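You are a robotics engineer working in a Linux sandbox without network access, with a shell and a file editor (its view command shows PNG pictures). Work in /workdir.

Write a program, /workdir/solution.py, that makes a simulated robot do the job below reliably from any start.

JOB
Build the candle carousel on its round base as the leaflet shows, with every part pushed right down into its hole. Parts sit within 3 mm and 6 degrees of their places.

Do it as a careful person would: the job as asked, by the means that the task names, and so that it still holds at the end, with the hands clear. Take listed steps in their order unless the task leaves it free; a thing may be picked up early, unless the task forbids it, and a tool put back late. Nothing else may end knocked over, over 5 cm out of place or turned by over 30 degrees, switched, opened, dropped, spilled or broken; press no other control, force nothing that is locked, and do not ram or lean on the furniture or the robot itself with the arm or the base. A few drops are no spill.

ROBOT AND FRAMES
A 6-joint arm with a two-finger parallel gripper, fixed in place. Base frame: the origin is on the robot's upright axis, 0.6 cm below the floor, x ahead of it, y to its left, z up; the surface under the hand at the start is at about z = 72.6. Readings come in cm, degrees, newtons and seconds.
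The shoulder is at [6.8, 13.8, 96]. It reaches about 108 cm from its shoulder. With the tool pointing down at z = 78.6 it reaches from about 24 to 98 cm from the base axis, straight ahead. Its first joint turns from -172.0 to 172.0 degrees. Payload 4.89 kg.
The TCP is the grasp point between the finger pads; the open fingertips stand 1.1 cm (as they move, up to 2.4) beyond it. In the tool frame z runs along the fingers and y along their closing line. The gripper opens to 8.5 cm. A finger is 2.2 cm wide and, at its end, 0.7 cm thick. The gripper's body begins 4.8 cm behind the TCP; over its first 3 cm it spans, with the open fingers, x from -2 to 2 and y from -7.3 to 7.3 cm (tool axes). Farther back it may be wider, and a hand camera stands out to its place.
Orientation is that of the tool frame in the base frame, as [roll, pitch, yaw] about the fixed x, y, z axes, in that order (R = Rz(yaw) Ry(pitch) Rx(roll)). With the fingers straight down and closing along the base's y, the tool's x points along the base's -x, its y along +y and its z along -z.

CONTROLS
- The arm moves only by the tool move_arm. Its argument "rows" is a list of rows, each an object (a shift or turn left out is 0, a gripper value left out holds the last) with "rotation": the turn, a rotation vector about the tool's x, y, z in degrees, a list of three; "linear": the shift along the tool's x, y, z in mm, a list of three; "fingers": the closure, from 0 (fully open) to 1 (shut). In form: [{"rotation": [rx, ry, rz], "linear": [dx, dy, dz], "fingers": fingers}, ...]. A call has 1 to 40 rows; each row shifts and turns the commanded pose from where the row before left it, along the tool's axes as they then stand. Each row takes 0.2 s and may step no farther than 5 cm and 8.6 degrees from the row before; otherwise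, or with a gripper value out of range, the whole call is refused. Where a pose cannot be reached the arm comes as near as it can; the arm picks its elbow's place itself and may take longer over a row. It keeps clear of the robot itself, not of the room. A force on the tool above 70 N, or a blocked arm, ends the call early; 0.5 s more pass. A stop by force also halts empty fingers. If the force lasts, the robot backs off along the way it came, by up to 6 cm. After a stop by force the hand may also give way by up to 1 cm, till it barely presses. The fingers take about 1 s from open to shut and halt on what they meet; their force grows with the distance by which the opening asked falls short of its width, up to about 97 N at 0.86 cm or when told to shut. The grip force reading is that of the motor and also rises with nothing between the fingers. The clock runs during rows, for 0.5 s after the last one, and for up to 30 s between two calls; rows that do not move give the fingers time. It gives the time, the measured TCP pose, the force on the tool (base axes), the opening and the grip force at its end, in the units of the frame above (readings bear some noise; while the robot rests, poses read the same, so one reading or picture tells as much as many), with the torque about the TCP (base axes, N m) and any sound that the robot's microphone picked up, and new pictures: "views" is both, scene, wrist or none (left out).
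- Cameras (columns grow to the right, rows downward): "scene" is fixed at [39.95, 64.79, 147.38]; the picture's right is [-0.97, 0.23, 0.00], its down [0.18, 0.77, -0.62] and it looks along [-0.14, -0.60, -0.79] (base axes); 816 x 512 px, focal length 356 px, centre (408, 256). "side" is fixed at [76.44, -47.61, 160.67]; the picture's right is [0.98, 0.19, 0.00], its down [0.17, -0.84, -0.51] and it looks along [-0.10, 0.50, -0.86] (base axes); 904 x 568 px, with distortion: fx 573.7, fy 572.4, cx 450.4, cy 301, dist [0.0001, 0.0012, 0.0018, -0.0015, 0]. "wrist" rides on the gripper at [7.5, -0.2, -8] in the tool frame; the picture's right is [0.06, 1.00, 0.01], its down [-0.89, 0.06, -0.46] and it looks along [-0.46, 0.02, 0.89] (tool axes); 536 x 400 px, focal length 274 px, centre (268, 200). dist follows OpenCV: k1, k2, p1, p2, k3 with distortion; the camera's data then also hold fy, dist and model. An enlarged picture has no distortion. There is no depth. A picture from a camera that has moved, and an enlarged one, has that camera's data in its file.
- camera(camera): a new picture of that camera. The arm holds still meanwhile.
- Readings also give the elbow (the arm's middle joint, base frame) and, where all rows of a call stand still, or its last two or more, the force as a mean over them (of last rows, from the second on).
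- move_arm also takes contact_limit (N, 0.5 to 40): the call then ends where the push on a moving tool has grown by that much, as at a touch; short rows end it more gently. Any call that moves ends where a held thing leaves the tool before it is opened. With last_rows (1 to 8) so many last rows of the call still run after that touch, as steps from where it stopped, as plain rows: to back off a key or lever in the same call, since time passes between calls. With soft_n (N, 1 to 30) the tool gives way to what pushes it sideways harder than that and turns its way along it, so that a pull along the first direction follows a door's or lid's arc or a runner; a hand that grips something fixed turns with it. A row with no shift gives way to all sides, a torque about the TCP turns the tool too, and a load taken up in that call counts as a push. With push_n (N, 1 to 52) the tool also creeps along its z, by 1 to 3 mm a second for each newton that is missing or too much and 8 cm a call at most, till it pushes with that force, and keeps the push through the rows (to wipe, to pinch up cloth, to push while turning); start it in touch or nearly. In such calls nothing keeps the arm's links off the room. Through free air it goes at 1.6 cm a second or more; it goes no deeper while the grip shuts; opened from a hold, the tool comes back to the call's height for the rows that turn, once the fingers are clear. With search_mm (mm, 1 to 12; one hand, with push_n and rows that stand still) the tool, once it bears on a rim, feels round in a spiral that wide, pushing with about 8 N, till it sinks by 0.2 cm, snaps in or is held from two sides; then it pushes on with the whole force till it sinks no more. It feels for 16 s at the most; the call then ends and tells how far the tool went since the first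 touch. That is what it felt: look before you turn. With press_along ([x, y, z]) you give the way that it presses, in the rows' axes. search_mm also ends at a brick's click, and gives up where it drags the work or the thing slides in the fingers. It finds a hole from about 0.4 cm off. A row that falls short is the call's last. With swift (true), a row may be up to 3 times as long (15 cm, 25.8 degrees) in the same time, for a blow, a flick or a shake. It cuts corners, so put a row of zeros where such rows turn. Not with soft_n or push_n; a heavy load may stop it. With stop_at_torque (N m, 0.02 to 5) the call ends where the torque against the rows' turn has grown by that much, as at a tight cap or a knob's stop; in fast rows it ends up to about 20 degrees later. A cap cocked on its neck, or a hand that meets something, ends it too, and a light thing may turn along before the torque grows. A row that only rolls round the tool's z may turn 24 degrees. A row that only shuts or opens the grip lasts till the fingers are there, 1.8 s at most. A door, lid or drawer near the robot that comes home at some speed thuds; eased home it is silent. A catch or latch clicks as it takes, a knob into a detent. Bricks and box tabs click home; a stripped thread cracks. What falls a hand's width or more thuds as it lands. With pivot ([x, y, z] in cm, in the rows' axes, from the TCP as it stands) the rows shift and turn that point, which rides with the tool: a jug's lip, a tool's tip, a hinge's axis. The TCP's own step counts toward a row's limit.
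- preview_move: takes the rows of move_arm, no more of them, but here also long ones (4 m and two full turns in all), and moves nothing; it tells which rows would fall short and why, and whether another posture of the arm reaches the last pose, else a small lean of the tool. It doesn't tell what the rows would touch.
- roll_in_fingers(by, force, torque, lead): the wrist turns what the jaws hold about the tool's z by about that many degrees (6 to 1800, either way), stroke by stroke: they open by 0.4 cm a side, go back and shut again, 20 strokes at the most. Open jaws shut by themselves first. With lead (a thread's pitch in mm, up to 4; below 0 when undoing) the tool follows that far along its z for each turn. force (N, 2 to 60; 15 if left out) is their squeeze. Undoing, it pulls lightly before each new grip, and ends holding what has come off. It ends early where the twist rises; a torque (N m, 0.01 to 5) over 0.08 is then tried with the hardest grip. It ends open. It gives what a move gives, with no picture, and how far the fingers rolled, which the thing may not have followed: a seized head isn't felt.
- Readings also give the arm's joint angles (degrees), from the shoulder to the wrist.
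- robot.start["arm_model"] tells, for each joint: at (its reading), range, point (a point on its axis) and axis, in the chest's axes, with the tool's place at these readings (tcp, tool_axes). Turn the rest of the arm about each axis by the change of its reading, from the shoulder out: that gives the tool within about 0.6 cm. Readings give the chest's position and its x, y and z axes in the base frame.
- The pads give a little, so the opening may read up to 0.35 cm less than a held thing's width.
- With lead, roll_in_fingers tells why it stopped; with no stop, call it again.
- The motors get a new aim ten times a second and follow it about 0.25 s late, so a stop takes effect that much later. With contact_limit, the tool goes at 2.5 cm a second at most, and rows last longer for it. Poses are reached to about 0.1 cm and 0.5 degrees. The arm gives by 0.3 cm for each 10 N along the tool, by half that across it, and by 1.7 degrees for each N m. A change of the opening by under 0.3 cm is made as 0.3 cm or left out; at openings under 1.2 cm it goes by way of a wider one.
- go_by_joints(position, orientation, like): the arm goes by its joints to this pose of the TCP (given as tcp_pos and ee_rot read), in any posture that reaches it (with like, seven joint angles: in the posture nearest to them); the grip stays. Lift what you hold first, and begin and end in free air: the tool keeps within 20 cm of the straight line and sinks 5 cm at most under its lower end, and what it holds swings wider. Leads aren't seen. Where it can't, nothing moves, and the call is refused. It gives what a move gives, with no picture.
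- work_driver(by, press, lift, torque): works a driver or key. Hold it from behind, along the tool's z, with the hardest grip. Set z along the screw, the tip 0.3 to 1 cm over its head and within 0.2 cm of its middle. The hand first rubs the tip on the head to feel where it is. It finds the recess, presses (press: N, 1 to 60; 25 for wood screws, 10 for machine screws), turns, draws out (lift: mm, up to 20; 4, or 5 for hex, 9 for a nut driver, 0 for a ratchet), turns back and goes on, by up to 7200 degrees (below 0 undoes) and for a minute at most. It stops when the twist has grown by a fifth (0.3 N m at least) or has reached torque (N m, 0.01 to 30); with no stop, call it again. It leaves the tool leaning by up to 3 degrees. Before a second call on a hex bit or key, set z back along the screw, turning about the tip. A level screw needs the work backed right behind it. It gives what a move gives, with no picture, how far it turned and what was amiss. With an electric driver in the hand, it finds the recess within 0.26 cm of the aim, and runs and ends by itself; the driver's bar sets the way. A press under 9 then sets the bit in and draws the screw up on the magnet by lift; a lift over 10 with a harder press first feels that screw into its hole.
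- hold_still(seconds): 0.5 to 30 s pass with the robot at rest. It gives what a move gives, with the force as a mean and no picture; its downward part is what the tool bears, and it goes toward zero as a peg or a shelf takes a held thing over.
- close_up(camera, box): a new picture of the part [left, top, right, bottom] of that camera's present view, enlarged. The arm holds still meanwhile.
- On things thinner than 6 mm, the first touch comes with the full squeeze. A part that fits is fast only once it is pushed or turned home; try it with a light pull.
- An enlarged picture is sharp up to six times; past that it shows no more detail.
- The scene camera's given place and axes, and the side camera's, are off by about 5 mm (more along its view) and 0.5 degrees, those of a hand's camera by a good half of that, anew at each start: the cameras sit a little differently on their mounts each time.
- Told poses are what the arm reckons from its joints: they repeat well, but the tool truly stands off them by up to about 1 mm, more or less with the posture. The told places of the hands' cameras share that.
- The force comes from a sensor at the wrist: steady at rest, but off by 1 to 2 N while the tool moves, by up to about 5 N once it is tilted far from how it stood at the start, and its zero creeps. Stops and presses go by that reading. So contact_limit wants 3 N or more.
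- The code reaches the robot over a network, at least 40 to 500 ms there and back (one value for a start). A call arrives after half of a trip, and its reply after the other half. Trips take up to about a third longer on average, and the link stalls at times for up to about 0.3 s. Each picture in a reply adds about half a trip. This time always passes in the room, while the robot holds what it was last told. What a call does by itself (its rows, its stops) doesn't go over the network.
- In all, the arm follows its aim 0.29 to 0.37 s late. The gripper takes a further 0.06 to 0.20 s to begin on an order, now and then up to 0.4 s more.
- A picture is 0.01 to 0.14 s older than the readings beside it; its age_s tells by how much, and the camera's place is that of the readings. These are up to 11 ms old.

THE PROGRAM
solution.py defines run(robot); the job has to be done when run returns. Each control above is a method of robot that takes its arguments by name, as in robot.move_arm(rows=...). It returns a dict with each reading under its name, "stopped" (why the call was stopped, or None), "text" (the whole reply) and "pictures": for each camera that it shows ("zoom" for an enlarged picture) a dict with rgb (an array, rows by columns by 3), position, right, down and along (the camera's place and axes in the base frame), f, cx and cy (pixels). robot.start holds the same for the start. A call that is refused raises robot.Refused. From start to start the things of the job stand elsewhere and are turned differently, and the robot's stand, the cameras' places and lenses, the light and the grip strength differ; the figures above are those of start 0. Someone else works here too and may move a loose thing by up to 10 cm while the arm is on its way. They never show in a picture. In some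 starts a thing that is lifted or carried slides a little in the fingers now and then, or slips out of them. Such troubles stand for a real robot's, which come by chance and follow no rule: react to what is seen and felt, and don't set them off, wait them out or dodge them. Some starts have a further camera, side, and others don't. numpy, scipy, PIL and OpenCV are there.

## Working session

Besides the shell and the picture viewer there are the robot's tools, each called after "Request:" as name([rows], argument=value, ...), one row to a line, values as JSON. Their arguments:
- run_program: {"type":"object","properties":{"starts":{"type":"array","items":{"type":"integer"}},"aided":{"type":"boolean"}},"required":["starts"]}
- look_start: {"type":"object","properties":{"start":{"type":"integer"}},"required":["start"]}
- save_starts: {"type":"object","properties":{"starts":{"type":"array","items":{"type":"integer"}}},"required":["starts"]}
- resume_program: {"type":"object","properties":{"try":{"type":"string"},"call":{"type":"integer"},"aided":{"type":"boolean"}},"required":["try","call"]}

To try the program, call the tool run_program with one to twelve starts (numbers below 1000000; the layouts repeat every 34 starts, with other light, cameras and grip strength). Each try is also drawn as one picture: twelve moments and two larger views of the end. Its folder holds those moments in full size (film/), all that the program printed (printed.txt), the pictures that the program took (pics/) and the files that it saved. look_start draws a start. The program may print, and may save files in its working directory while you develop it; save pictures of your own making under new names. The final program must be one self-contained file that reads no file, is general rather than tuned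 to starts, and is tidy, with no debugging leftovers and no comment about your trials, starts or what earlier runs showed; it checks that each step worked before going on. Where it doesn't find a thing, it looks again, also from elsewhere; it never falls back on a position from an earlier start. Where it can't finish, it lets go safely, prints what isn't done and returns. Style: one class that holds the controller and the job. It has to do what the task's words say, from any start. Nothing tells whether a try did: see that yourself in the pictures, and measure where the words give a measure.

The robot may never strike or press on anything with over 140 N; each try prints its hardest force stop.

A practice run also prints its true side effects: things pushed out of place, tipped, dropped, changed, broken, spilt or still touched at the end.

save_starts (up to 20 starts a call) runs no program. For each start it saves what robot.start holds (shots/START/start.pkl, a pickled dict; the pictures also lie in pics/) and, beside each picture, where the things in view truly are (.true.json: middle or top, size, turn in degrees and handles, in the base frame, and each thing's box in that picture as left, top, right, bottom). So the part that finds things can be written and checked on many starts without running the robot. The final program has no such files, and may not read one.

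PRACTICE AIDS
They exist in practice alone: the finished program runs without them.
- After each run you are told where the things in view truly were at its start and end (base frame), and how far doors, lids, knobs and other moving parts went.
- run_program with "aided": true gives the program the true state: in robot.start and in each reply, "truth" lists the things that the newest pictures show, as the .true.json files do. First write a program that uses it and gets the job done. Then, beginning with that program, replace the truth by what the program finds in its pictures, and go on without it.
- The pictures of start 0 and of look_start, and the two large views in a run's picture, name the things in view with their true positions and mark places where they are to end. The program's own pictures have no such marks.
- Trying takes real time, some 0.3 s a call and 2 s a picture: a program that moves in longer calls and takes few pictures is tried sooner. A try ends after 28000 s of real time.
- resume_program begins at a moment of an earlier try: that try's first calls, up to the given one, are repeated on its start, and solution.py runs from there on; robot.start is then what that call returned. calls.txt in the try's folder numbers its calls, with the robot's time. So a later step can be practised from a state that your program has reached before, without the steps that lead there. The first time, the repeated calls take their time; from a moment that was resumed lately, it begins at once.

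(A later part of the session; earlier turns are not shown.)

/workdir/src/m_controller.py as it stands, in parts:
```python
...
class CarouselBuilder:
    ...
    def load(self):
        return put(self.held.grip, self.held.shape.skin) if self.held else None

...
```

```bash
cd /workdir && sed -n '/^308 /,/^324 /p' runs/032_start374/log.txt | cut -c1-220; sed -n '/^344 /,/^372 /p' runs/032_start374/log.txt | cut -c1-220; cat ev.py | head -60; cat tr.py; tail -1 runs/032_start374/log.txt
```

```text
308 c667 before support=0.71 move=[-0.02 -0.02 0.00] tilt=29.28 cost=5.10 skew=0.00 grip=[1.88 0.00 2.23] axis=[-0.34 0.00 -0.94]
309 c670 shut error=[0.05 -0.03 -0.00] gap=-0.00 force=[0.62 -2.00 -1.84] squeeze=6.80
310 c672 grip slid=False support=[0.62 0.62] move=[0.01 -0.06 0.00] turn=[-0.04 0.13 0.01]
311 c676 grip slid=False support=[0.48 0.62] move=[0.03 0.00 -0.00] turn=[0.08 4.03 -0.03]
312 c679 grip slid=False support=[0.66 0.66] move=[0.01 0.00 -0.00] turn=[0.02 0.03 0.02]
313 c681 holder support=0.50 samples=105 move=[-0.09 0.02 0.01] turn=[0.09 0.40 -2.23]
314 c681 grip slid=False support=[0.60 0.60] move=[-0.01 0.01 0.00] turn=[0.10 -0.03 0.09]
315 c684 down nudge=[0.00 0.00 0.00] off=[-0.02 -0.00 -0.07] force=[-0.61 0.34 -0.60]
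316 c688 down nudge=[0.05 0.10 0.00] off=[-0.02 0.11 -0.20] force=[-0.81 -0.93 0.42]
317 c693 down nudge=[0.05 0.11 0.00] off=[0.08 0.04 -1.29] force=[0.07 -1.10 1.88]
318 c694 push off=[0.04 0.03 -0.69] force=[-0.11 -0.37 1.66]
319 c695 ease off=0.01 force=[0.07 -0.20 1.08]
320 c698 holder support=0.49 samples=97 move=[0.19 0.23 -0.02] turn=[0.30 0.36 -1.94]
321 c698 seated support=[0.15] off=[0.29 0.01 -0.02] turn=[-0.44 3.35 2.27]
322 c698 TROUBLE what=the vane isn't seen in its hole
== vane 4 call 698 parts 20 real 1855 cpu 172
323 c764 review kind=base support=0.61 first=0.61 moved=0.11
324 c764 review kind=turntable support=0.56 samples=1837 moved=0.38
344 c764 sorted proud=tu0.03 ca0.00 ca-0.02 ca-0.02 ca0.00 tr-0.02 tr0.00 tr0.00 hu-0.02 va0.01 va0.03 va0.03 va0.04 pi0.05 pi0.05 pi0.04 pi0.04 cr0.05 parts=19
== vane 4 call 764 parts 19 real 1972 cpu 234
345 c768 before support=0.77 move=[0.01 0.01 0.00] tilt=6.12 cost=9.77 skew=25.00 grip=[1.95 -0.25 1.90] axis=[-0.31 0.42 -0.85]
346 c771 shut error=[0.04 0.03 0.01] gap=-0.41 force=[0.37 -0.85 -0.61] squeeze=25.20
347 c773 grip slid=True support=[0.43 0.63] move=[0.03 0.00 0.32] turn=[-0.10 -6.14 -0.48]
348 c777 grip slid=False support=[0.55 0.55] move=[-0.03 -0.00 -0.00] turn=[0.04 -0.23 0.05]
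349 c779 holder support=0.54 samples=107 move=[-0.03 0.01 0.00] turn=[0.16 -0.09 -0.36]
350 c779 grip slid=False support=[0.48 0.49] move=[-0.03 0.05 -0.00] turn=[0.30 -0.04 -0.32]
351 c782 down nudge=[0.00 0.00 0.00] off=[0.01 0.08 0.11] force=[0.04 0.18 0.75]
352 c787 down nudge=[-0.06 -0.10 -0.00] off=[0.01 -0.10 0.11] force=[-0.17 0.32 1.06]
353 c789 NOTE stopped=None heard=thud
354 c790 NOTE stopped=None heard=thud
355 c791 down nudge=[0.06 0.10 0.00] off=[0.08 0.10 -0.21] force=[-0.06 -0.35 0.93]
356 c797 down nudge=[-0.06 -0.10 0.00] off=[-0.01 -0.17 -0.19] force=[-0.05 0.31 0.59]
357 c801 down nudge=[0.12 -0.00 0.00] off=[0.09 -0.01 -0.23] force=[-0.16 -0.03 1.15]
358 c806 down nudge=[-0.12 0.00 0.00] off=[-0.17 -0.01 -0.21] force=[0.52 -0.30 0.82]
359 c810 down nudge=[-0.06 0.10 0.00] off=[-0.06 0.13 -0.21] force=[-0.36 -0.36 1.11]
360 c816 down nudge=[0.06 -0.10 0.00] off=[0.12 -0.12 -0.20] force=[0.30 0.27 1.95]
361 c818 holder support=0.52 samples=100 move=[0.01 -0.08 -0.00] turn=[0.21 0.10 1.48]
362 c818 grip slid=False support=[0.54 0.54] move=[0.01 -0.02 -0.00] turn=[-0.06 0.09 -0.04]
363 c822 down nudge=[0.00 0.00 0.00] off=[0.04 0.01 -0.23] force=[-0.73 0.07 1.36]
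364 c826 down nudge=[0.13 0.21 0.00] off=[0.06 0.20 -0.19] force=[-0.57 -0.48 0.81]
365 c829 down nudge=[0.12 0.21 0.00] off=[0.08 0.20 -0.21] force=[0.19 0.14 0.84]
366 c833 down nudge=[-0.12 -0.21 0.00] off=[-0.11 -0.21 -1.36] force=[-0.39 -0.56 0.18]
367 c834 push off=[-0.05 -0.24 -0.33] force=[-0.88 -0.88 5.93]
368 c835 ease off=0.00 force=[-0.39 -0.86 2.48]
369 c838 holder support=0.49 samples=100 move=[0.01 -0.01 -0.01] turn=[0.18 -0.12 0.74]
370 c838 seated support=[0.72] off=[0.01 -0.03 0.08] turn=[0.41 5.24 -1.19]
== vane 5 call 838 parts 19 real 2183 cpu 241
371 c838 TROUBLE what=a vane is missing
== vane 5 call 838 parts 19 real 2183 cpu 241
372 c928 review kind=base support=0.60 first=0.60 moved=0.10
from base import *
def shot(run,i):
    a=pickle.load(open(f'/workdir/runs/{run}/shot{i}.pkl','rb')); p=dict(a['pic']); p['rgb']=cv2.imdecode(p['rgb'],1)
    v=view_of(p,a['mount'],a['tool'],a['gap']); v.truth=a['truth']; v.raw=p; return v
def mk(d):
    t=thing_at(d['kind'],d['pose'],d['scale']); t.seat=d['seat']; return t
def state(run,call=None):
    fs=sorted(glob.glob(f'/workdir/runs/{run}/state*.pkl'),key=lambda f:int(f.split('state')[-1][:-4]))
    return next(d for d in (pickle.load(open(f,'rb')) for f in fs) if d['palette']) if call is None else pickle.load(open(f'/workdir/runs/{run}/state{call}.pkl','rb'))
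def event(run,n):
    e=pickle.load(open(f'/workdir/runs/{run}/ev{n}.pkl','rb')); v=shot(run,e['shot']); v.colours=colours_in(v,Record(**state(run)['palette']))
    return v,[mk(d) for d in e['things']],[mk(d) for d in e['all']],e
if __name__=='__main__':
    ims=[];lab=[]
    for a in sys.argv[1:]:
        if '_' in a: run=a; continue
        if a[0]=='s': ims.append(shot(run,int(a[1:])).raw['rgb']); lab.append(a); continue
        v,th,al,e=event(run,int(a)); ims.append(overlay(v,th,[t for t in al if all(t.kind!=q.kind or apart(t.shape,t.pose,q.pose)>1.5 for q in th)],2)); lab.append(a+e['tag'])
    mont(ims,min(len(ims),3 if len(ims)<7 else 4),labels=lab,size=(536,400) if len(ims)<7 else (402,300))
def builder(run,call=None):
    D=state(run,call); b=CarouselBuilder.__new__(CarouselBuilder)
    b.fixed,b.parts=[mk(d) for d in D['fixed']],[mk(d) for d in D['parts']]
    b.tray,b.mount,b.scale,b.palette=b.fixed[0],D['mount'],D['scale'],Record(**D['palette'])
    if len(b.fixed) < 4: b.fixed.append(thing_at('base', b.tray.pose, b.scale))
    b.leaflet, b.base = b.fixed[2:]
    b.held=None; b.failures=0; b.chance=np.random.default_rng(0); return b
def shots(run,c0,c1,b):
    out=[]
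    for i in range(len(glob.glob(f'/workdir/runs/{run}/shot*.pkl'))):
        c=pickle.load(open(f'/workdir/runs/{run}/shot{i}.pkl','rb'))['call']
        if c0<c<=c1:
            v=shot(run,i); v.eye=view_of(v.raw,b.mount).eye; v.colours=colours_in(v,b.palette); v.n=i; out.append(v)
    return out
from ev import *
run,name,c0,c1=sys.argv[1],sys.argv[2],int(sys.argv[3]),int(sys.argv[4])
last=None
for i in range(len(glob.glob(f'runs/{run}/shot*.pkl'))):
    a=pickle.load(open(f'runs/{run}/shot{i}.pkl','rb'))
    if c0<=a['call']<=c1:
        s=' | '.join(f"{t['centre']} y{t['yaw']:.0f} t{t['tilt']} {t['foot_top_z']}" for t in a['truth'] or [] if any(n in t['name'] for n in name.split(',')))
        if s!=last: print(f's{i} c{a["call"]}',s)
        last=s
TRUTH tu1 tr1 tr1 tr1 pi0 pi0 pi0 pi0 cr0 ca0 ca0 ca0 ca0 hu3 va6 va5
```

View /workdir/runs/032_start374/film.png

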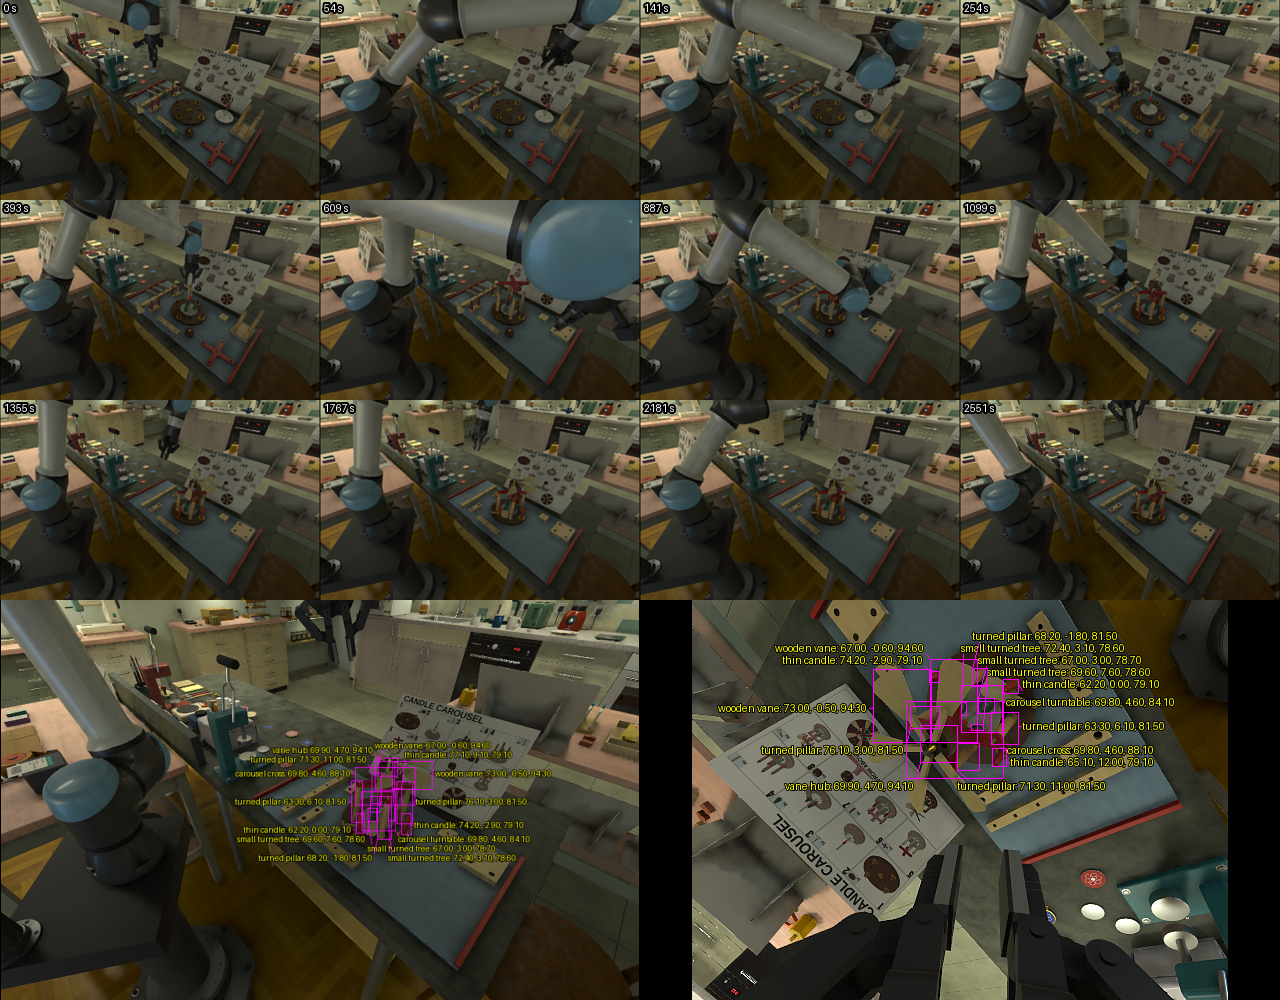

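```bash
cd /workdir && OMP_NUM_THREADS=1 python3 ev.py 032_start374 313 321 344 349 361 370
```

```text
(no output)
```

View /workdir/v/a.png

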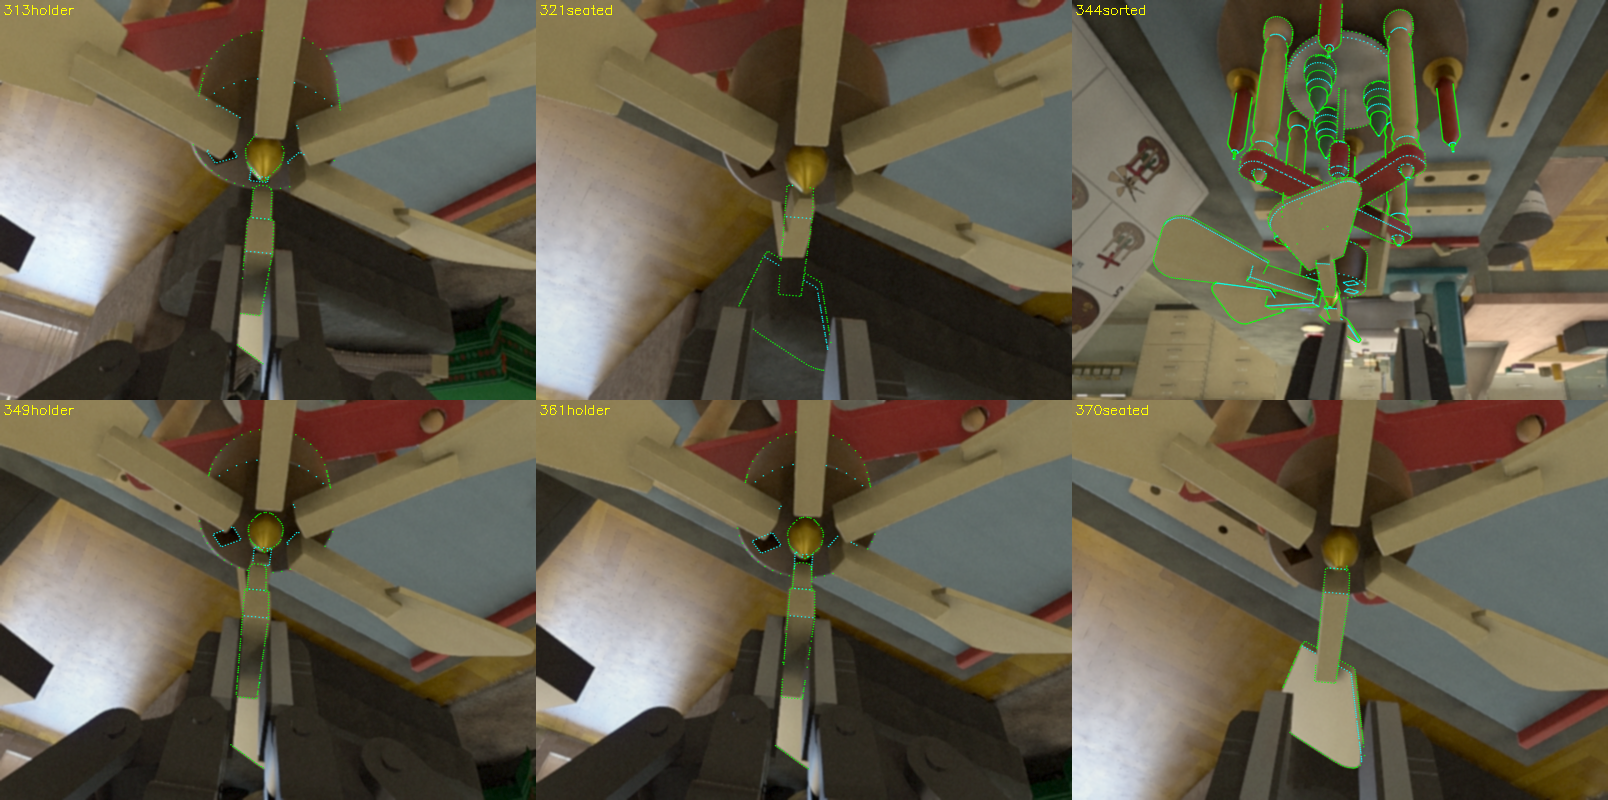

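```bash
cd /workdir && cat > q41.py <<'E'
from ev import *
run=sys.argv[1]; c0,c1=int(sys.argv[2]),int(sys.argv[3])
out=[]
for i in range(len(glob.glob(f'runs/{run}/shot*.pkl'))):
    c=pickle.load(open(f'runs/{run}/shot{i}.pkl','rb'))['call']
    if c0<=c<=c1: out.append(f's{i}:c{c}')
print(*out)
E
OMP_NUM_THREADS=1 python3 q41.py 032_start374 660 930; sed -n 665,700p runs/032_start374/calls.txt | cut -c1-200
```

```text
s162:c663 s163:c667 s164:c672 s165:c676 s166:c679 s167:c681 s168:c698 s169:c701 s170:c704 s171:c707 s172:c710 s173:c713 s174:c716 s175:c719 s176:c722 s177:c725 s178:c728 s179:c731 s180:c734 s181:c737 s182:c740 s183:c743 s184:c746 s185:c749 s186:c752 s187:c755 s188:c758 s189:c761 s190:c764 s191:c768 s192:c773 s193:c777 s194:c779 s195:c818 s196:c838 s197:c841 s198:c844 s199:c847 s200:c850 s201:c853 s202:c856 s203:c859 s204:c862 s205:c865 s206:c868 s207:c871 s208:c874 s209:c877 s210:c880 s211:c883 s212:c886 s213:c889 s214:c892 s215:c895 s216:c898 s217:c901 s218:c904 s219:c907 s220:c910 s221:c913 s222:c916 s223:c919 s224:c922 s225:c925 s226:c928
665 1228.4 s preview_move
666 1234.9 s move_arm
667 1235.2 s close_up
668 1238.2 s move_arm
669 1240.1 s move_arm
670 1248.7 s move_arm
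671 1251.2 s move_arm
672 1251.4 s close_up
673 1252.5 s preview_move
674 1261.4 s move_arm
675 1262.5 s move_arm
676 1262.8 s close_up
677 1264.2 s preview_move
678 1265.8 s move_arm
679 1266.0 s close_up
680 1268.7 s move_arm
681 1269.0 s close_up
682 1271.6 s move_arm
683 1272.9 s move_arm
684 1274.6 s move_arm
685 1275.9 s move_arm
686 1277.0 s move_arm
687 1278.3 s move_arm
688 1280.1 s move_arm
689 1281.5 s move_arm
690 1282.7 s move_arm
691 1283.8 s move_arm
692 1285.1 s move_arm
693 1287.8 s move_arm
694 1289.8 s move_arm
695 1290.9 s move_arm
696 1292.2 s move_arm
697 1295.1 s move_arm
698 1295.4 s close_up
699 1295.9 s preview_move
700 1299.8 s move_arm
```

```bash
cd /workdir && OMP_NUM_THREADS=1 python3 ev.py 032_start374 s187 s188 s189 s190 s223 s224 s225 s226 s205 s206 s207 s208
```

```text
(no output)
```

View /workdir/v/a.png

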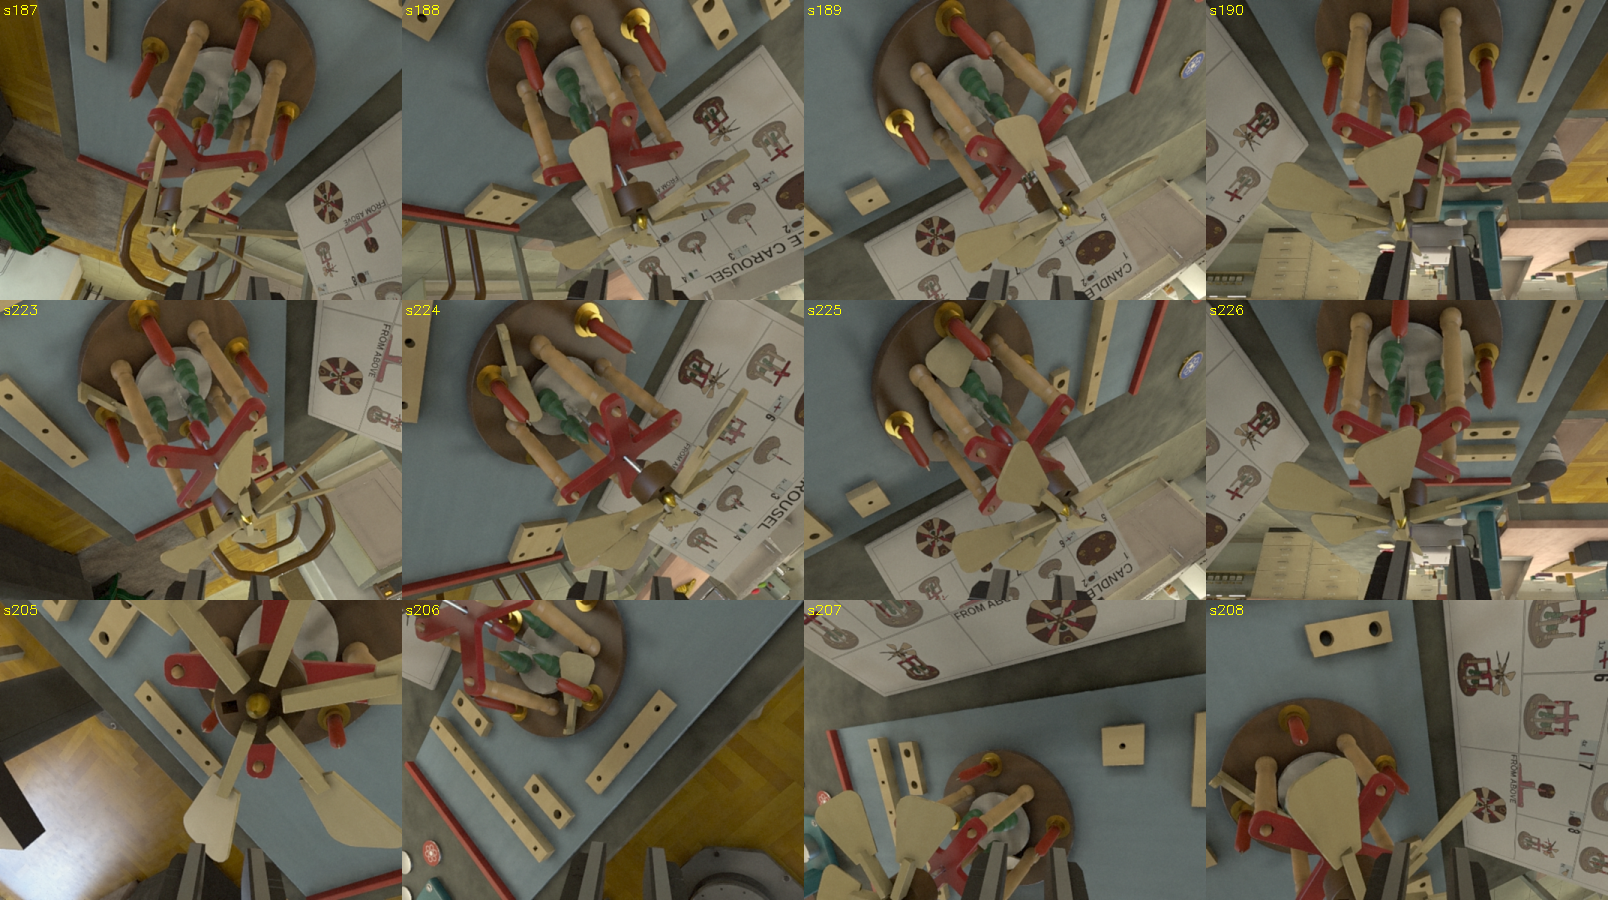

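```bash
cd /workdir && grep -h ' shut ' runs/032_start374/log.txt | cut -c1-140; for r in runs/032_* runs/031_* runs/029_*; do echo $r $(grep -h ' shut ' $r/log.txt | sed 's/.*squeeze=//' | cut -d. -f1 | tr '\n' ' '); done
```

```text
2 c85 shut error=[-0.02 0.01 -0.04] gap=-0.07 force=[-0.55 -0.82 -0.06] squeeze=22.50
16 c119 shut error=[-0.03 0.02 0.08] gap=-0.07 force=[-0.09 -0.22 -0.55] squeeze=23.60
27 c141 shut error=[0.07 -0.02 -0.03] gap=-0.07 force=[0.26 -1.05 -0.68] squeeze=23.30
40 c168 shut error=[-0.05 -0.01 -0.02] gap=0.00 force=[-0.57 -0.68 -0.33] squeeze=23.40
58 c204 shut error=[-0.06 0.01 0.03] gap=-0.01 force=[-0.10 -0.51 -0.41] squeeze=21.90
69 c226 shut error=[0.04 0.06 -0.03] gap=-0.01 force=[0.40 -0.71 -0.85] squeeze=21.70
81 c251 shut error=[0.06 0.03 -0.01] gap=-0.01 force=[0.23 -1.48 -0.83] squeeze=21.60
92 c274 shut error=[0.02 0.02 -0.00] gap=-0.01 force=[0.31 -0.98 -0.85] squeeze=21.70
113 c308 shut error=[-0.02 0.06 0.01] gap=-0.01 force=[-0.71 -0.71 0.25] squeeze=17.90
171 c434 shut error=[-0.02 0.08 -0.01] gap=-0.05 force=[-0.45 -0.24 0.04] squeeze=21.60
182 c457 shut error=[-0.02 -0.05 -0.01] gap=-0.05 force=[0.40 -0.82 -0.17] squeeze=21.80
194 c480 shut error=[0.02 -0.05 -0.03] gap=-0.05 force=[0.15 -0.13 -0.02] squeeze=21.50
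206 c506 shut error=[0.01 -0.02 -0.06] gap=0.01 force=[0.67 -0.12 -0.13] squeeze=21.90
232 c540 shut error=[0.01 -0.02 -0.00] gap=-0.02 force=[0.03 -0.55 0.11] squeeze=24.20
260 c577 shut error=[-0.02 -0.04 -0.04] gap=-0.00 force=[0.36 -1.49 -0.11] squeeze=19.90
273 c601 shut error=[-0.03 0.00 -0.01] gap=-0.00 force=[0.66 -1.15 -0.56] squeeze=19.30
285 c624 shut error=[-0.02 0.05 -0.02] gap=-0.00 force=[0.33 -1.69 -0.66] squeeze=19.90
297 c647 shut error=[-0.05 -0.05 -0.01] gap=-0.00 force=[0.75 0.32 0.73] squeeze=19.70
309 c670 shut error=[0.05 -0.03 -0.00] gap=-0.00 force=[0.62 -2.00 -1.84] squeeze=6.80
346 c771 shut error=[0.04 0.03 0.01] gap=-0.41 force=[0.37 -0.85 -0.61] squeeze=25.20
runs/032_start1005 53 54 58 53 49 48 53 59 19 19 50 50 50 50 55 15 16 15 12 16 11
runs/032_start1263 69 74 75 82 70 69 69 66 26 71 81 66 71 78 81 14 17 20 17 18 70 60
runs/032_start1401 33 31 31 31 30 33 31 33 18 30 29 30 33 32 26 9 25 27 8 7
runs/032_start1482 88 80 94 82 92 90 93 87 14 87 84 87 88 88 18 94 94 21 21 94 94
runs/032_start1810 39 38 39 38 39 40 39 42 19 39 41 41 39 39 35 33 41 11 34 41 11 34
runs/032_start2027 78 76 73 77 81 81 80 79 20 78 80 77 79 77 63 82 83 19 22 78 20
runs/032_start2096 34 31 33 32 30 31 31 31 19 30 34 31 30 33 28 28 27 7 22 27 27
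runs/032_start2287 52 48 48 50 49 50 51 50 15 49 49 52 48 50 52 52 52 52 52 31 52
runs/032_start374 22 23 23 23 21 21 21 21 17 21 21 21 21 24 19 19 19 19 6 25
runs/032_start460 52 54 54 53 51 58 58 58 15 53 50 53 49 56 14 15 16 7 59 58
runs/031_start1263 71 74 75 72 72 68 81 67 21 69 71 69 68 77 81 81 57 15 21
runs/031_start1401 31 32 31 33 30 30 31 31 19 30 34 30 30 33 26 27 26 26 33 33
runs/031_start1810 41 40 39 41 40 39 39
runs/031_start2287 52 49 48 48 52 52 51 53 50 50 48
runs/031_start2425 85 84 86 83 82 79 83 85 18 82 93 81 80 87 21 22 23 22 16 23
runs/031_start2834 35 39 41 39 41 41 41 42 19 41 42 35 36 40 41 41 31 31 31 30
runs/031_start3311 26 24 24 24 23 25 23 24 17 23 23 18 18 25 20 21 25 20 4 25 22 21 21
runs/031_start3448 26 24 26 25 27 25 25 25 17 23 18 24 27 25 26 7 8 21 21 21
runs/031_start374 24 23 23 23 17 24 21 22 22 0 17 18
runs/031_start784 60 61 57 55 51 51 60 53 17 53 51 50 53 57 47 16 11 60 14 16 13 15
runs/029_start137 78 78 77 78 75 77 74 75 14 74 85 75 85 80 85 19 20 20 65 72 85
runs/029_start140 73 78 80 75 73 84 75 72 13 84 74 84 75 81 18 10 84 19 20 85 69 17
runs/029_start146 58 57 57 57 58 61 56 59 16 17 55 56 58 61 58 47 61 51 61 16 13
runs/029_start24 90 96 82 86 95 93 96 93 18 22 87 87 86 87 89 22 70 21 22 95 22
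runs/029_start37 68 62 62 63 66 66 66 68 14 63 64 64 68 65 68 17 19 17 16 17
runs/029_start51 34 42 40 43 39 43 39 43 42 43 40 43 19 42 42 42 38 40 11 33 11 6 42 42 11 38 5
runs/029_start63 17 20 20 19 19 20 18 18 21 5 18 18 18 17 20 6 20 5 20 5 12 20
runs/029_start65 71 73 77 82 82 71 72 70 74 14 70 70 70 73 78 20 18 22 17 17 74 16
```

```bash
cd /workdir && cat src/e_finding.py
```

```text
# ---------------------------------------------------------------- finding things

def finger_mask(view):
    """Where the hand hides the view."""
    mask = np.zeros(view.size[::-1], np.uint8)
    if view.tool is not None:
        balls = finger_balls(round(view.gap, 1))
        pixels, depth = project(view, put(view.tool, balls[:, :3]))
        for pixel, radius in zip(pixels.astype(int), (1.5 * balls[:, 3] + 0.1) * view.f / depth):
            cv2.circle(mask, pixel.tolist(), int(radius), 1, -1)
        mask[max(int(project(view, put(view.tool, -3.5 * Z))[0][1]), 0):] = 1
    return mask


def match_tray(views, height):
    """The tray's rough pose from the pattern of its cool and warm colours, and how well that fits."""
    grid = np.stack(np.meshgrid(np.arange(-20, 151), np.arange(-100, 101), [height], indexing="ij"), -1)[:, :, 0]
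    total, count = np.zeros((2, *grid.shape[:2]), np.float32)
    for view in views:
        pixels, depth = project(view, grid)
        smooth = np.log(cv2.GaussianBlur(view.image, (0, 0), 1.5) + 8)
        seen = (framed(view, pixels) & (depth > 5) & (pick(finger_mask(view), pixels) == 0)).astype(np.float32)
        cool = pick(smooth[..., 2] - smooth[..., 0], pixels) * seen
        cool -= cv2.GaussianBlur(cool, (0, 0), 7) / (cv2.GaussianBlur(seen, (0, 0), 7) + 1e-6)
        total += np.clip(cool, -0.2, 0.2) * seen
        count += seen
    plan = total / np.maximum(count, 1)
    cells = np.stack(np.meshgrid(np.arange(-46, 47), np.arange(-46, 47), [0.0], indexing="ij"), -1)[:, :, 0]
    fixtures, best = [thing_at("tray", np.eye(4), 0.96)], (-1, None)
    for yaw in range(0, 360, 3):
        own = put(turn(Z, -yaw), cells)
        outside = distance_to(fixtures, own - 0.4 * Z, 5.0)
        blue = (outside < 0) & (distance_to(fixtures, own + 0.5 * Z, 1.0) > 0)
        pattern = blue - cv2.GaussianBlur(blue.astype(np.float32), (0, 0), 7)
        pattern = (np.clip(pattern, -0.3, 0.3) * (outside < 4)).astype(np.float32)
        scores = cv2.matchTemplate(plan, pattern, cv2.TM_CCORR) / np.abs(pattern).sum() / 0.2
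        i, j = np.unravel_index(scores.argmax(), scores.shape)
        if scores[i, j] > best[0]:
            best = scores[i, j], shift(grid[i + 46, j + 46]) @ turn(Z, yaw)
    return best


def palette_of(views, tray):
    """How the bare table, the racks and the base look in this light (logarithms of red, green and blue)."""
    line = np.linspace(-1, 1, 25)[:, None]
    spots = {"table": np.vstack([line * 30 * Y + [19, 0, TABLE], line * 15 * X + [0, 40, TABLE]]),
             "wood": line * 15 * X + [-2, 22.75, 2.2], "brown": ring(5, 24, 0, BASE_TOP)}
    palette = {}
    for name, points in spots.items():
        pixels = [project(view, put(tray.pose, points * tray.shape.scale))[0] for view in views]
        palette[name] = np.median(np.log(np.vstack([pick(view.image, own)[framed(view, own)]
                                                    for view, own in zip(views, pixels)]) + 4), 0)
    return Record(**palette)


def colours_in(view, palette):
    """For each colour of the parts, how surely each pixel shows it (0 to 255)."""
    def over(value, level, soft):
        return np.clip(0.5 + (value - level) / (2 * soft), 0, 1)

    r, g, b = np.moveaxis(np.log(view.image + 4) - palette.table, 2, 0)
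    wood, brown, light = palette.wood - palette.table, palette.brown - palette.table, (r + g + b) / 3
    red = over(r - g, 0.52, 0.12)
    warm = over(r - b + light / 4, (wood[0] - wood[2] + wood.mean() / 4) / 2, 0.08) * (1 - red)
    plain = over(r - b, -0.27, 0.06) * (1 - over(r - b, 0.17, 0.08))
    maps = {"red": red, "green": over(g - r, 0.2, 0.08) * over(g - b, -0.05, 0.08),
            "wood": np.maximum(warm * over(light, brown.mean() - 0.1, 0.25), 0.85 * plain * over(light, 0.5, 0.12)),
            "brown": over(r - g, (brown[0] - brown[1]) * 0.45, 0.05) * (1 - red) * (1 - over(light, wood.mean() - 0.15, 0.2)),
            "white": plain * over(light, 0.35, 0.15), "pale": warm * over(light, brown.mean() + 0.3, 0.12)}
    return {COLOURS.index(name): (255 * value).astype(np.uint8) for name, value in maps.items()}


def covered(view, things):
    """Where the things' solids show in the view: a mask for each colour."""
    masks = {}
    for thing in things:
        for s in thing.shape.solids:
            if s.colour not in ("dark", "blue"):
                pixels, depth = project(view, put(thing.pose, s.skin * thing.shape.scale))
                if (depth > 3).sum() > 2:
                    hull = cv2.convexHull(pixels[depth > 3].round().astype(np.int32))
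                    mask = masks.setdefault("print" if thing.kind == "leaflet" else s.colour, np.zeros(view.size[::-1], np.uint8))
                    cv2.fillConvexPoly(mask, hull, 1)
                    cv2.polylines(mask, [hull], True, 1, int(0.3 * view.f / max(np.median(depth), 10)) + 3)
    return masks


def evidence_for(colours, views, known, tray):
    """A function that tells, from -1 to 1, whether points show a colour that the known things don't account for."""
    alike = {"wood": ("wood", "brass", "red", "white"), "brown": ("wood", "brown", "brass", "red"),
             "white": ("white", "wood"), "red": ("red", "brass"), "green": ("green",)}
    maps = []
    for view in views:
        masks, free = covered(view, known), 1 - finger_mask(view)
        pixels, depth = project(view, put(tray.pose, TABLE_TOP))
        table = cv2.fillConvexPoly(0 * free, cv2.convexHull(pixels[depth > 2].astype(np.int32)), 1) if any(depth > 2) else 0 * free
        own = {}
        for name in colours:
            value = view.colours[COLOURS.index(name)]
            if name == "wood":
                value = np.where(masks.get("brown", 0), view.colours[COLOURS.index("pale")], value)
            value = value / np.float32(127.5) - 1
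            for other, mask in masks.items():
                value = np.where(mask, 0 if other in ("print", *alike[name]) else np.maximum(value, value / 2), value)
            own[name] = (value if name in ("red", "green") else np.where(table, value, np.minimum(value, 0))) * free
        maps.append(own)

    def evidence(name, points):
        flat = points.reshape(-1, 3).astype(np.float32)
        total, count = np.zeros((2, len(flat)), np.float32)
        for view, own in zip(views, maps):
            x, y, z = view.eye[:3, :3].T.astype(np.float32) @ (flat - view.eye[:3, 3].astype(np.float32)).T
            z = np.maximum(z, 0.01) / float(view.f)
            u, v = x / z + float(view.centre[0] + 0.5), y / z + float(view.centre[1] + 0.5)
            inside = np.flatnonzero((u >= 0) & (u < view.size[0]) & (v >= 0) & (v < view.size[1]))
            value = own[name][v[inside].astype(int), u[inside].astype(int)]
            total[inside] += value
            count[inside] += np.maximum(np.abs(value), 0.25)
        return (total / (count + min(len(views) / 8, 1.0))).reshape(points.shape[:-1])
    return evidence


@lru_cache(None)
def probes(kind):
    """Points of a part with their colours and weights: a few deep inside, and pairs on both sides of its surface."""
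    solids = model(kind).solids[:2 if kind in ("turntable", "cross", "vane") else 1]
    sizes = np.array([np.linalg.norm(s.high - s.low) for s in solids])
    core, shell = [], []
    for s, share in zip(solids, sizes / sizes.sum()):
        points = s.skin[:round(50 * share)]
        edges = s.edges[np.linalg.norm(s.edges[:, :3] - points[:, None], axis=2).argmin(1)]
        inward = s.skin.mean(0) - points
        outward = unit(unit(edges[:, 6:9] + edges[:, 9:12]) - 0.5 * unit(inward))
        core.append((s.colour, (points + 0.3 * inward)[:round(10 * share)], share))
        shell += [(s.colour, points - 0.2 * outward, share), (s.colour, points + 0.6 * outward, -0.4 * share)]
    return core, shell


@lru_cache(None)
def turns_of(kind, upright):
    """The ways in which a part may be turned."""
    if kind == "vane":
        pitches, rolls = ([4], [0]) if upright else (range(-36, 37, 12), range(0, 360, 20))
        yaw, pitch, roll = np.array(list(product(range(0, 360, 10), pitches, rolls))).T
        return turn(Z, yaw) @ turn(Y, pitch) @ turn(X, roll)
    heights = np.linspace(1, -1, 400)[:1 if upright else 100 if kind == "cross" else 400]
    leans = turn(Z, np.arange(len(heights)) * 137.5) @ turn(Y, np.degrees(np.arccos(heights)))
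    return (leans[:, None] @ turn(Z, np.arange(0, 90 if kind == "cross" else 1, 9))).reshape(-1, 4, 4)


def colour_score(evidence, points, poses, scale):
    return sum(weight * evidence(name, put(poses, own * scale)).mean(-1) for name, own, weight in points)


def climb(score, poses, centre, reach, degrees, axes=np.eye(3), free=np.ones(6)):
    """Improves each pose by random steps that grow shorter."""
    chance = np.random.default_rng(0)
    for share in np.geomspace(1, 0.15, 9):
        steps = chance.normal(size=(len(poses), 24, 6)) * share * free * np.repeat([reach, np.radians(degrees)], 3)
        steps[:, 0] = 0
        trials = (shift(steps[..., :3] @ axes.T) @ about(put(poses, centre)[:, None], pose(spin(steps[..., 3:] @ axes.T)))
                  @ poses[:, None])
        scores = score(trials)
        poses = trials[np.arange(len(poses)), scores.argmax(1)]
    order = np.argsort(-scores.max(1))
    return poses[order], scores.max(1)[order]


def distinct(kind, poses, count, least):
    """The first so many poses that differ from those before them."""
    form = model(kind)
    marks = put(poses, {"vane": form.skin[:6], "cross": [0 * Z, 8 * Z]}.get(kind, [0 * Z, 2 * form.middle[2] * Z]))
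    left, chosen = np.arange(len(poses)), []
    while len(left) and len(chosen) < count:
        chosen.append(left[0])
        left = left[np.linalg.norm(marks[left] - marks[left[0]], axis=2).max(1) > least]
    return chosen


def match_holes(thing, views, others):
    """Turns the turntable or the hub about its axis till its holes lie on the dark spots in the views."""
    holes = {"turntable": TREE_HOLES, "hub": SLOTS[:, :3, 3]}.get(thing.kind)
    if holes is None:
        return
    poses = thing.pose @ turn(Z, np.arange(-180, 180, 6) / len(holes))
    spots = put(poses, (holes[:, None] + ring(0.25, 4, 45)).reshape(-1, 3) * thing.shape.scale).reshape(-1, 3)
    dark = np.zeros(len(spots))
    for view in views:
        pixels = project(view, spots)[0]
        seen = framed(view, pixels) & past_fingers(view, spots)
        seen &= in_sight([thing, *others], spots + 0.1 * thing.pose[:3, 2], view.eye[:3, 3])
        if seen.mean() > 0.15:
            light = np.log(pick(view.image, pixels[seen]).mean(1) + 4)
            dark[seen] += np.clip(np.percentile(light, 70) - light, 0, 0.7)
    thing.pose = poses[ndimage.gaussian_filter1d(dark.reshape(len(poses), -1).sum(1), 1.5, mode="wrap").argmax()]


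def showing(views, thing):
    return [view for view in views if framed(view, project(view, put(thing.pose, thing.shape.skin[:20]))[0]).mean() > 0.3]


def in_colour(part, view):
    """The share of a part's surface that shows its own colour in the view."""
    values = [0.5]
    for name, own, weight in probes(part.kind)[1]:
        if weight > 0:
            points = put(part.pose, own * part.shape.scale)
            pixels = project(view, points)[0]
            values += list(pick(view.colours[COLOURS.index(name)], pixels)[framed(view, pixels) & past_fingers(view, points)] / 255)
    return np.mean(values)


def overlaps(part, things):
    core = put(part.pose, probes(part.kind)[0][0][1] * part.shape.scale)
    return bool(np.mean(distance_to(things, core, 1.0) < -0.03) > 0.45)


def find_parts(kind, count, upright, views, known, spots):
    """Up to so many parts of a kind about those spots, besides the known things, of which the tray is the first."""
    (core, shell), turns, tray, found = probes(kind), turns_of(kind, upright), known[0], []
    scale, free = tray.shape.scale, np.array([1, 1, 1, not upright, not upright, 1])
    anchor, evidence, misses = model(kind).solids[0].skin.mean(0) * scale, None, 0

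    def score(poses):
        foot = put(inv(tray.pose) @ poses, model(kind).skin[:16] * scale)[..., 2].min(-1)
        return colour_score(evidence, shell, poses, scale) - np.interp(foot, [-4, TABLE, 0.2, 2, 9], [1, 0.06, 0, 0.1, 0.3])

    while len(found) < count and misses < (2 if upright else 8):
        if evidence is None:
            evidence = evidence_for({name for name, *_ in core}, views, known + found, tray)
            values = evidence(core[0][0], spots)
            spots, values = spots[values > 0.1], values[values > 0.1]
        if len(spots) < 3:
            break
        seeds = np.argsort(-values)[:6000]
        if len(seeds) * len(turns) > 200000:
            crowd = (np.linalg.norm(spots[seeds[:1500], None] - spots[seeds[:1500]], axis=2) < 1.6) @ values[seeds[:1500]] ** 3
            away = np.linalg.norm(spots - spots[seeds[crowd.argmax()]], axis=1) * (not upright)
            seeds = np.argsort(away / model(kind).radius - values)[:200000 // len(turns)]
        poses = (shift(spots[seeds])[:, None] @ (turns @ shift(-anchor))).reshape(-1, 4, 4)
        poses = poses[np.argsort(-colour_score(evidence, core, poses, scale))[:3000]]
        poses = poses[np.argsort(-score(poses))]
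        poses, scores = climb(score, poses[distinct(kind, poses, 20, 1.0 + upright)], anchor, 0.35, 7, free=free)
        trials = []
        for index in distinct(kind, poses, 6, 0.7):
            if scores[index] > max(scores[0] - 0.2, 0.05):
                trials += [thing_at(kind, poses[index] @ flip, scale) for flip in twins(kind, scale)[:2 - upright]]
        for trial in trials:
            trial.support = fit(trial, showing(views, trial)[-10:], known + found, 0.7).support
            trial.merit = (trial.support + 0.4 * score(trial.pose) - 0.02 * (trial.pose[2, 2] < -0.9)
                           - overlaps(trial, known + found))
        part = max(trials, key=lambda trial: trial.merit, default=None)
        DBG and print(kind, upright, scores[0].round(2), put(inv(tray.pose) @ poses[0], anchor).round(1), np.round([t.support for t in trials], 2), part and np.round([score(part.pose), angle(part.pose[:3, 2], Z)], 2))
        if part and part.support > 0.35 and part.merit > 0.44 and (not upright or angle(part.pose[:3, 2], Z) < 6):
            found, evidence = found + [part], None
        else:
            others = np.linalg.norm(spots - put(poses[0], anchor), axis=1) > 3.5
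            spots, values, misses = spots[others], values[others], misses + 1
    return found


def twins(kind, scale):
    """Turns after which a part looks nearly as before."""
    flips = {"vane": about(0.6 * scale * Z, turn(X, 180)), "pillar": about(8 * scale * Z, turn(X, 180)),
             "candle": about(3.85 * scale * Z, turn(X, 180)), "hub": about(1.32 * scale * Z, turn(X, 180))}
    return [np.eye(4), flips[kind]] if kind in flips else [np.eye(4)]


def find_leaflet(views, tray):
    """The leaflet, from where its lower and side edges stand out against the dark table."""
    x, y, yaw = np.array(list(product(np.arange(16, 32, 0.8), range(-16, 17), np.arange(-14, 15, 2.0)))).T
    poses = tray.pose @ shift(np.c_[x, y, 0 * x + TABLE]) @ turn(Z, yaw)
    border = [(0, y, 0) for y in np.linspace(-19, 19, 9)] + [(0, y, z) for y in (-21, 21) for z in (2, 5, 8)]
    inward = np.array([Z] * 9 + [Y] * 3 + [-Y] * 3) * 0.9
    evidence = evidence_for({"white"}, views, [tray], tray)
    inner, outer = (evidence("white", put(poses @ LEAFLET_LEAN, border + step)) for step in (inward, -inward))
    leaflet = thing_at("leaflet", poses[(inner - outer).mean(1).argmax()])
    blank = [Record(**{**vars(view), "image": cv2.morphologyEx(view.image, cv2.MORPH_CLOSE, np.ones((11, 11))),
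                       "grain": 4.0}) for view in views]
    fit(leaflet, blank, [], 1.5, (2, 2, 0, 0, 0, 4))
    return leaflet
```

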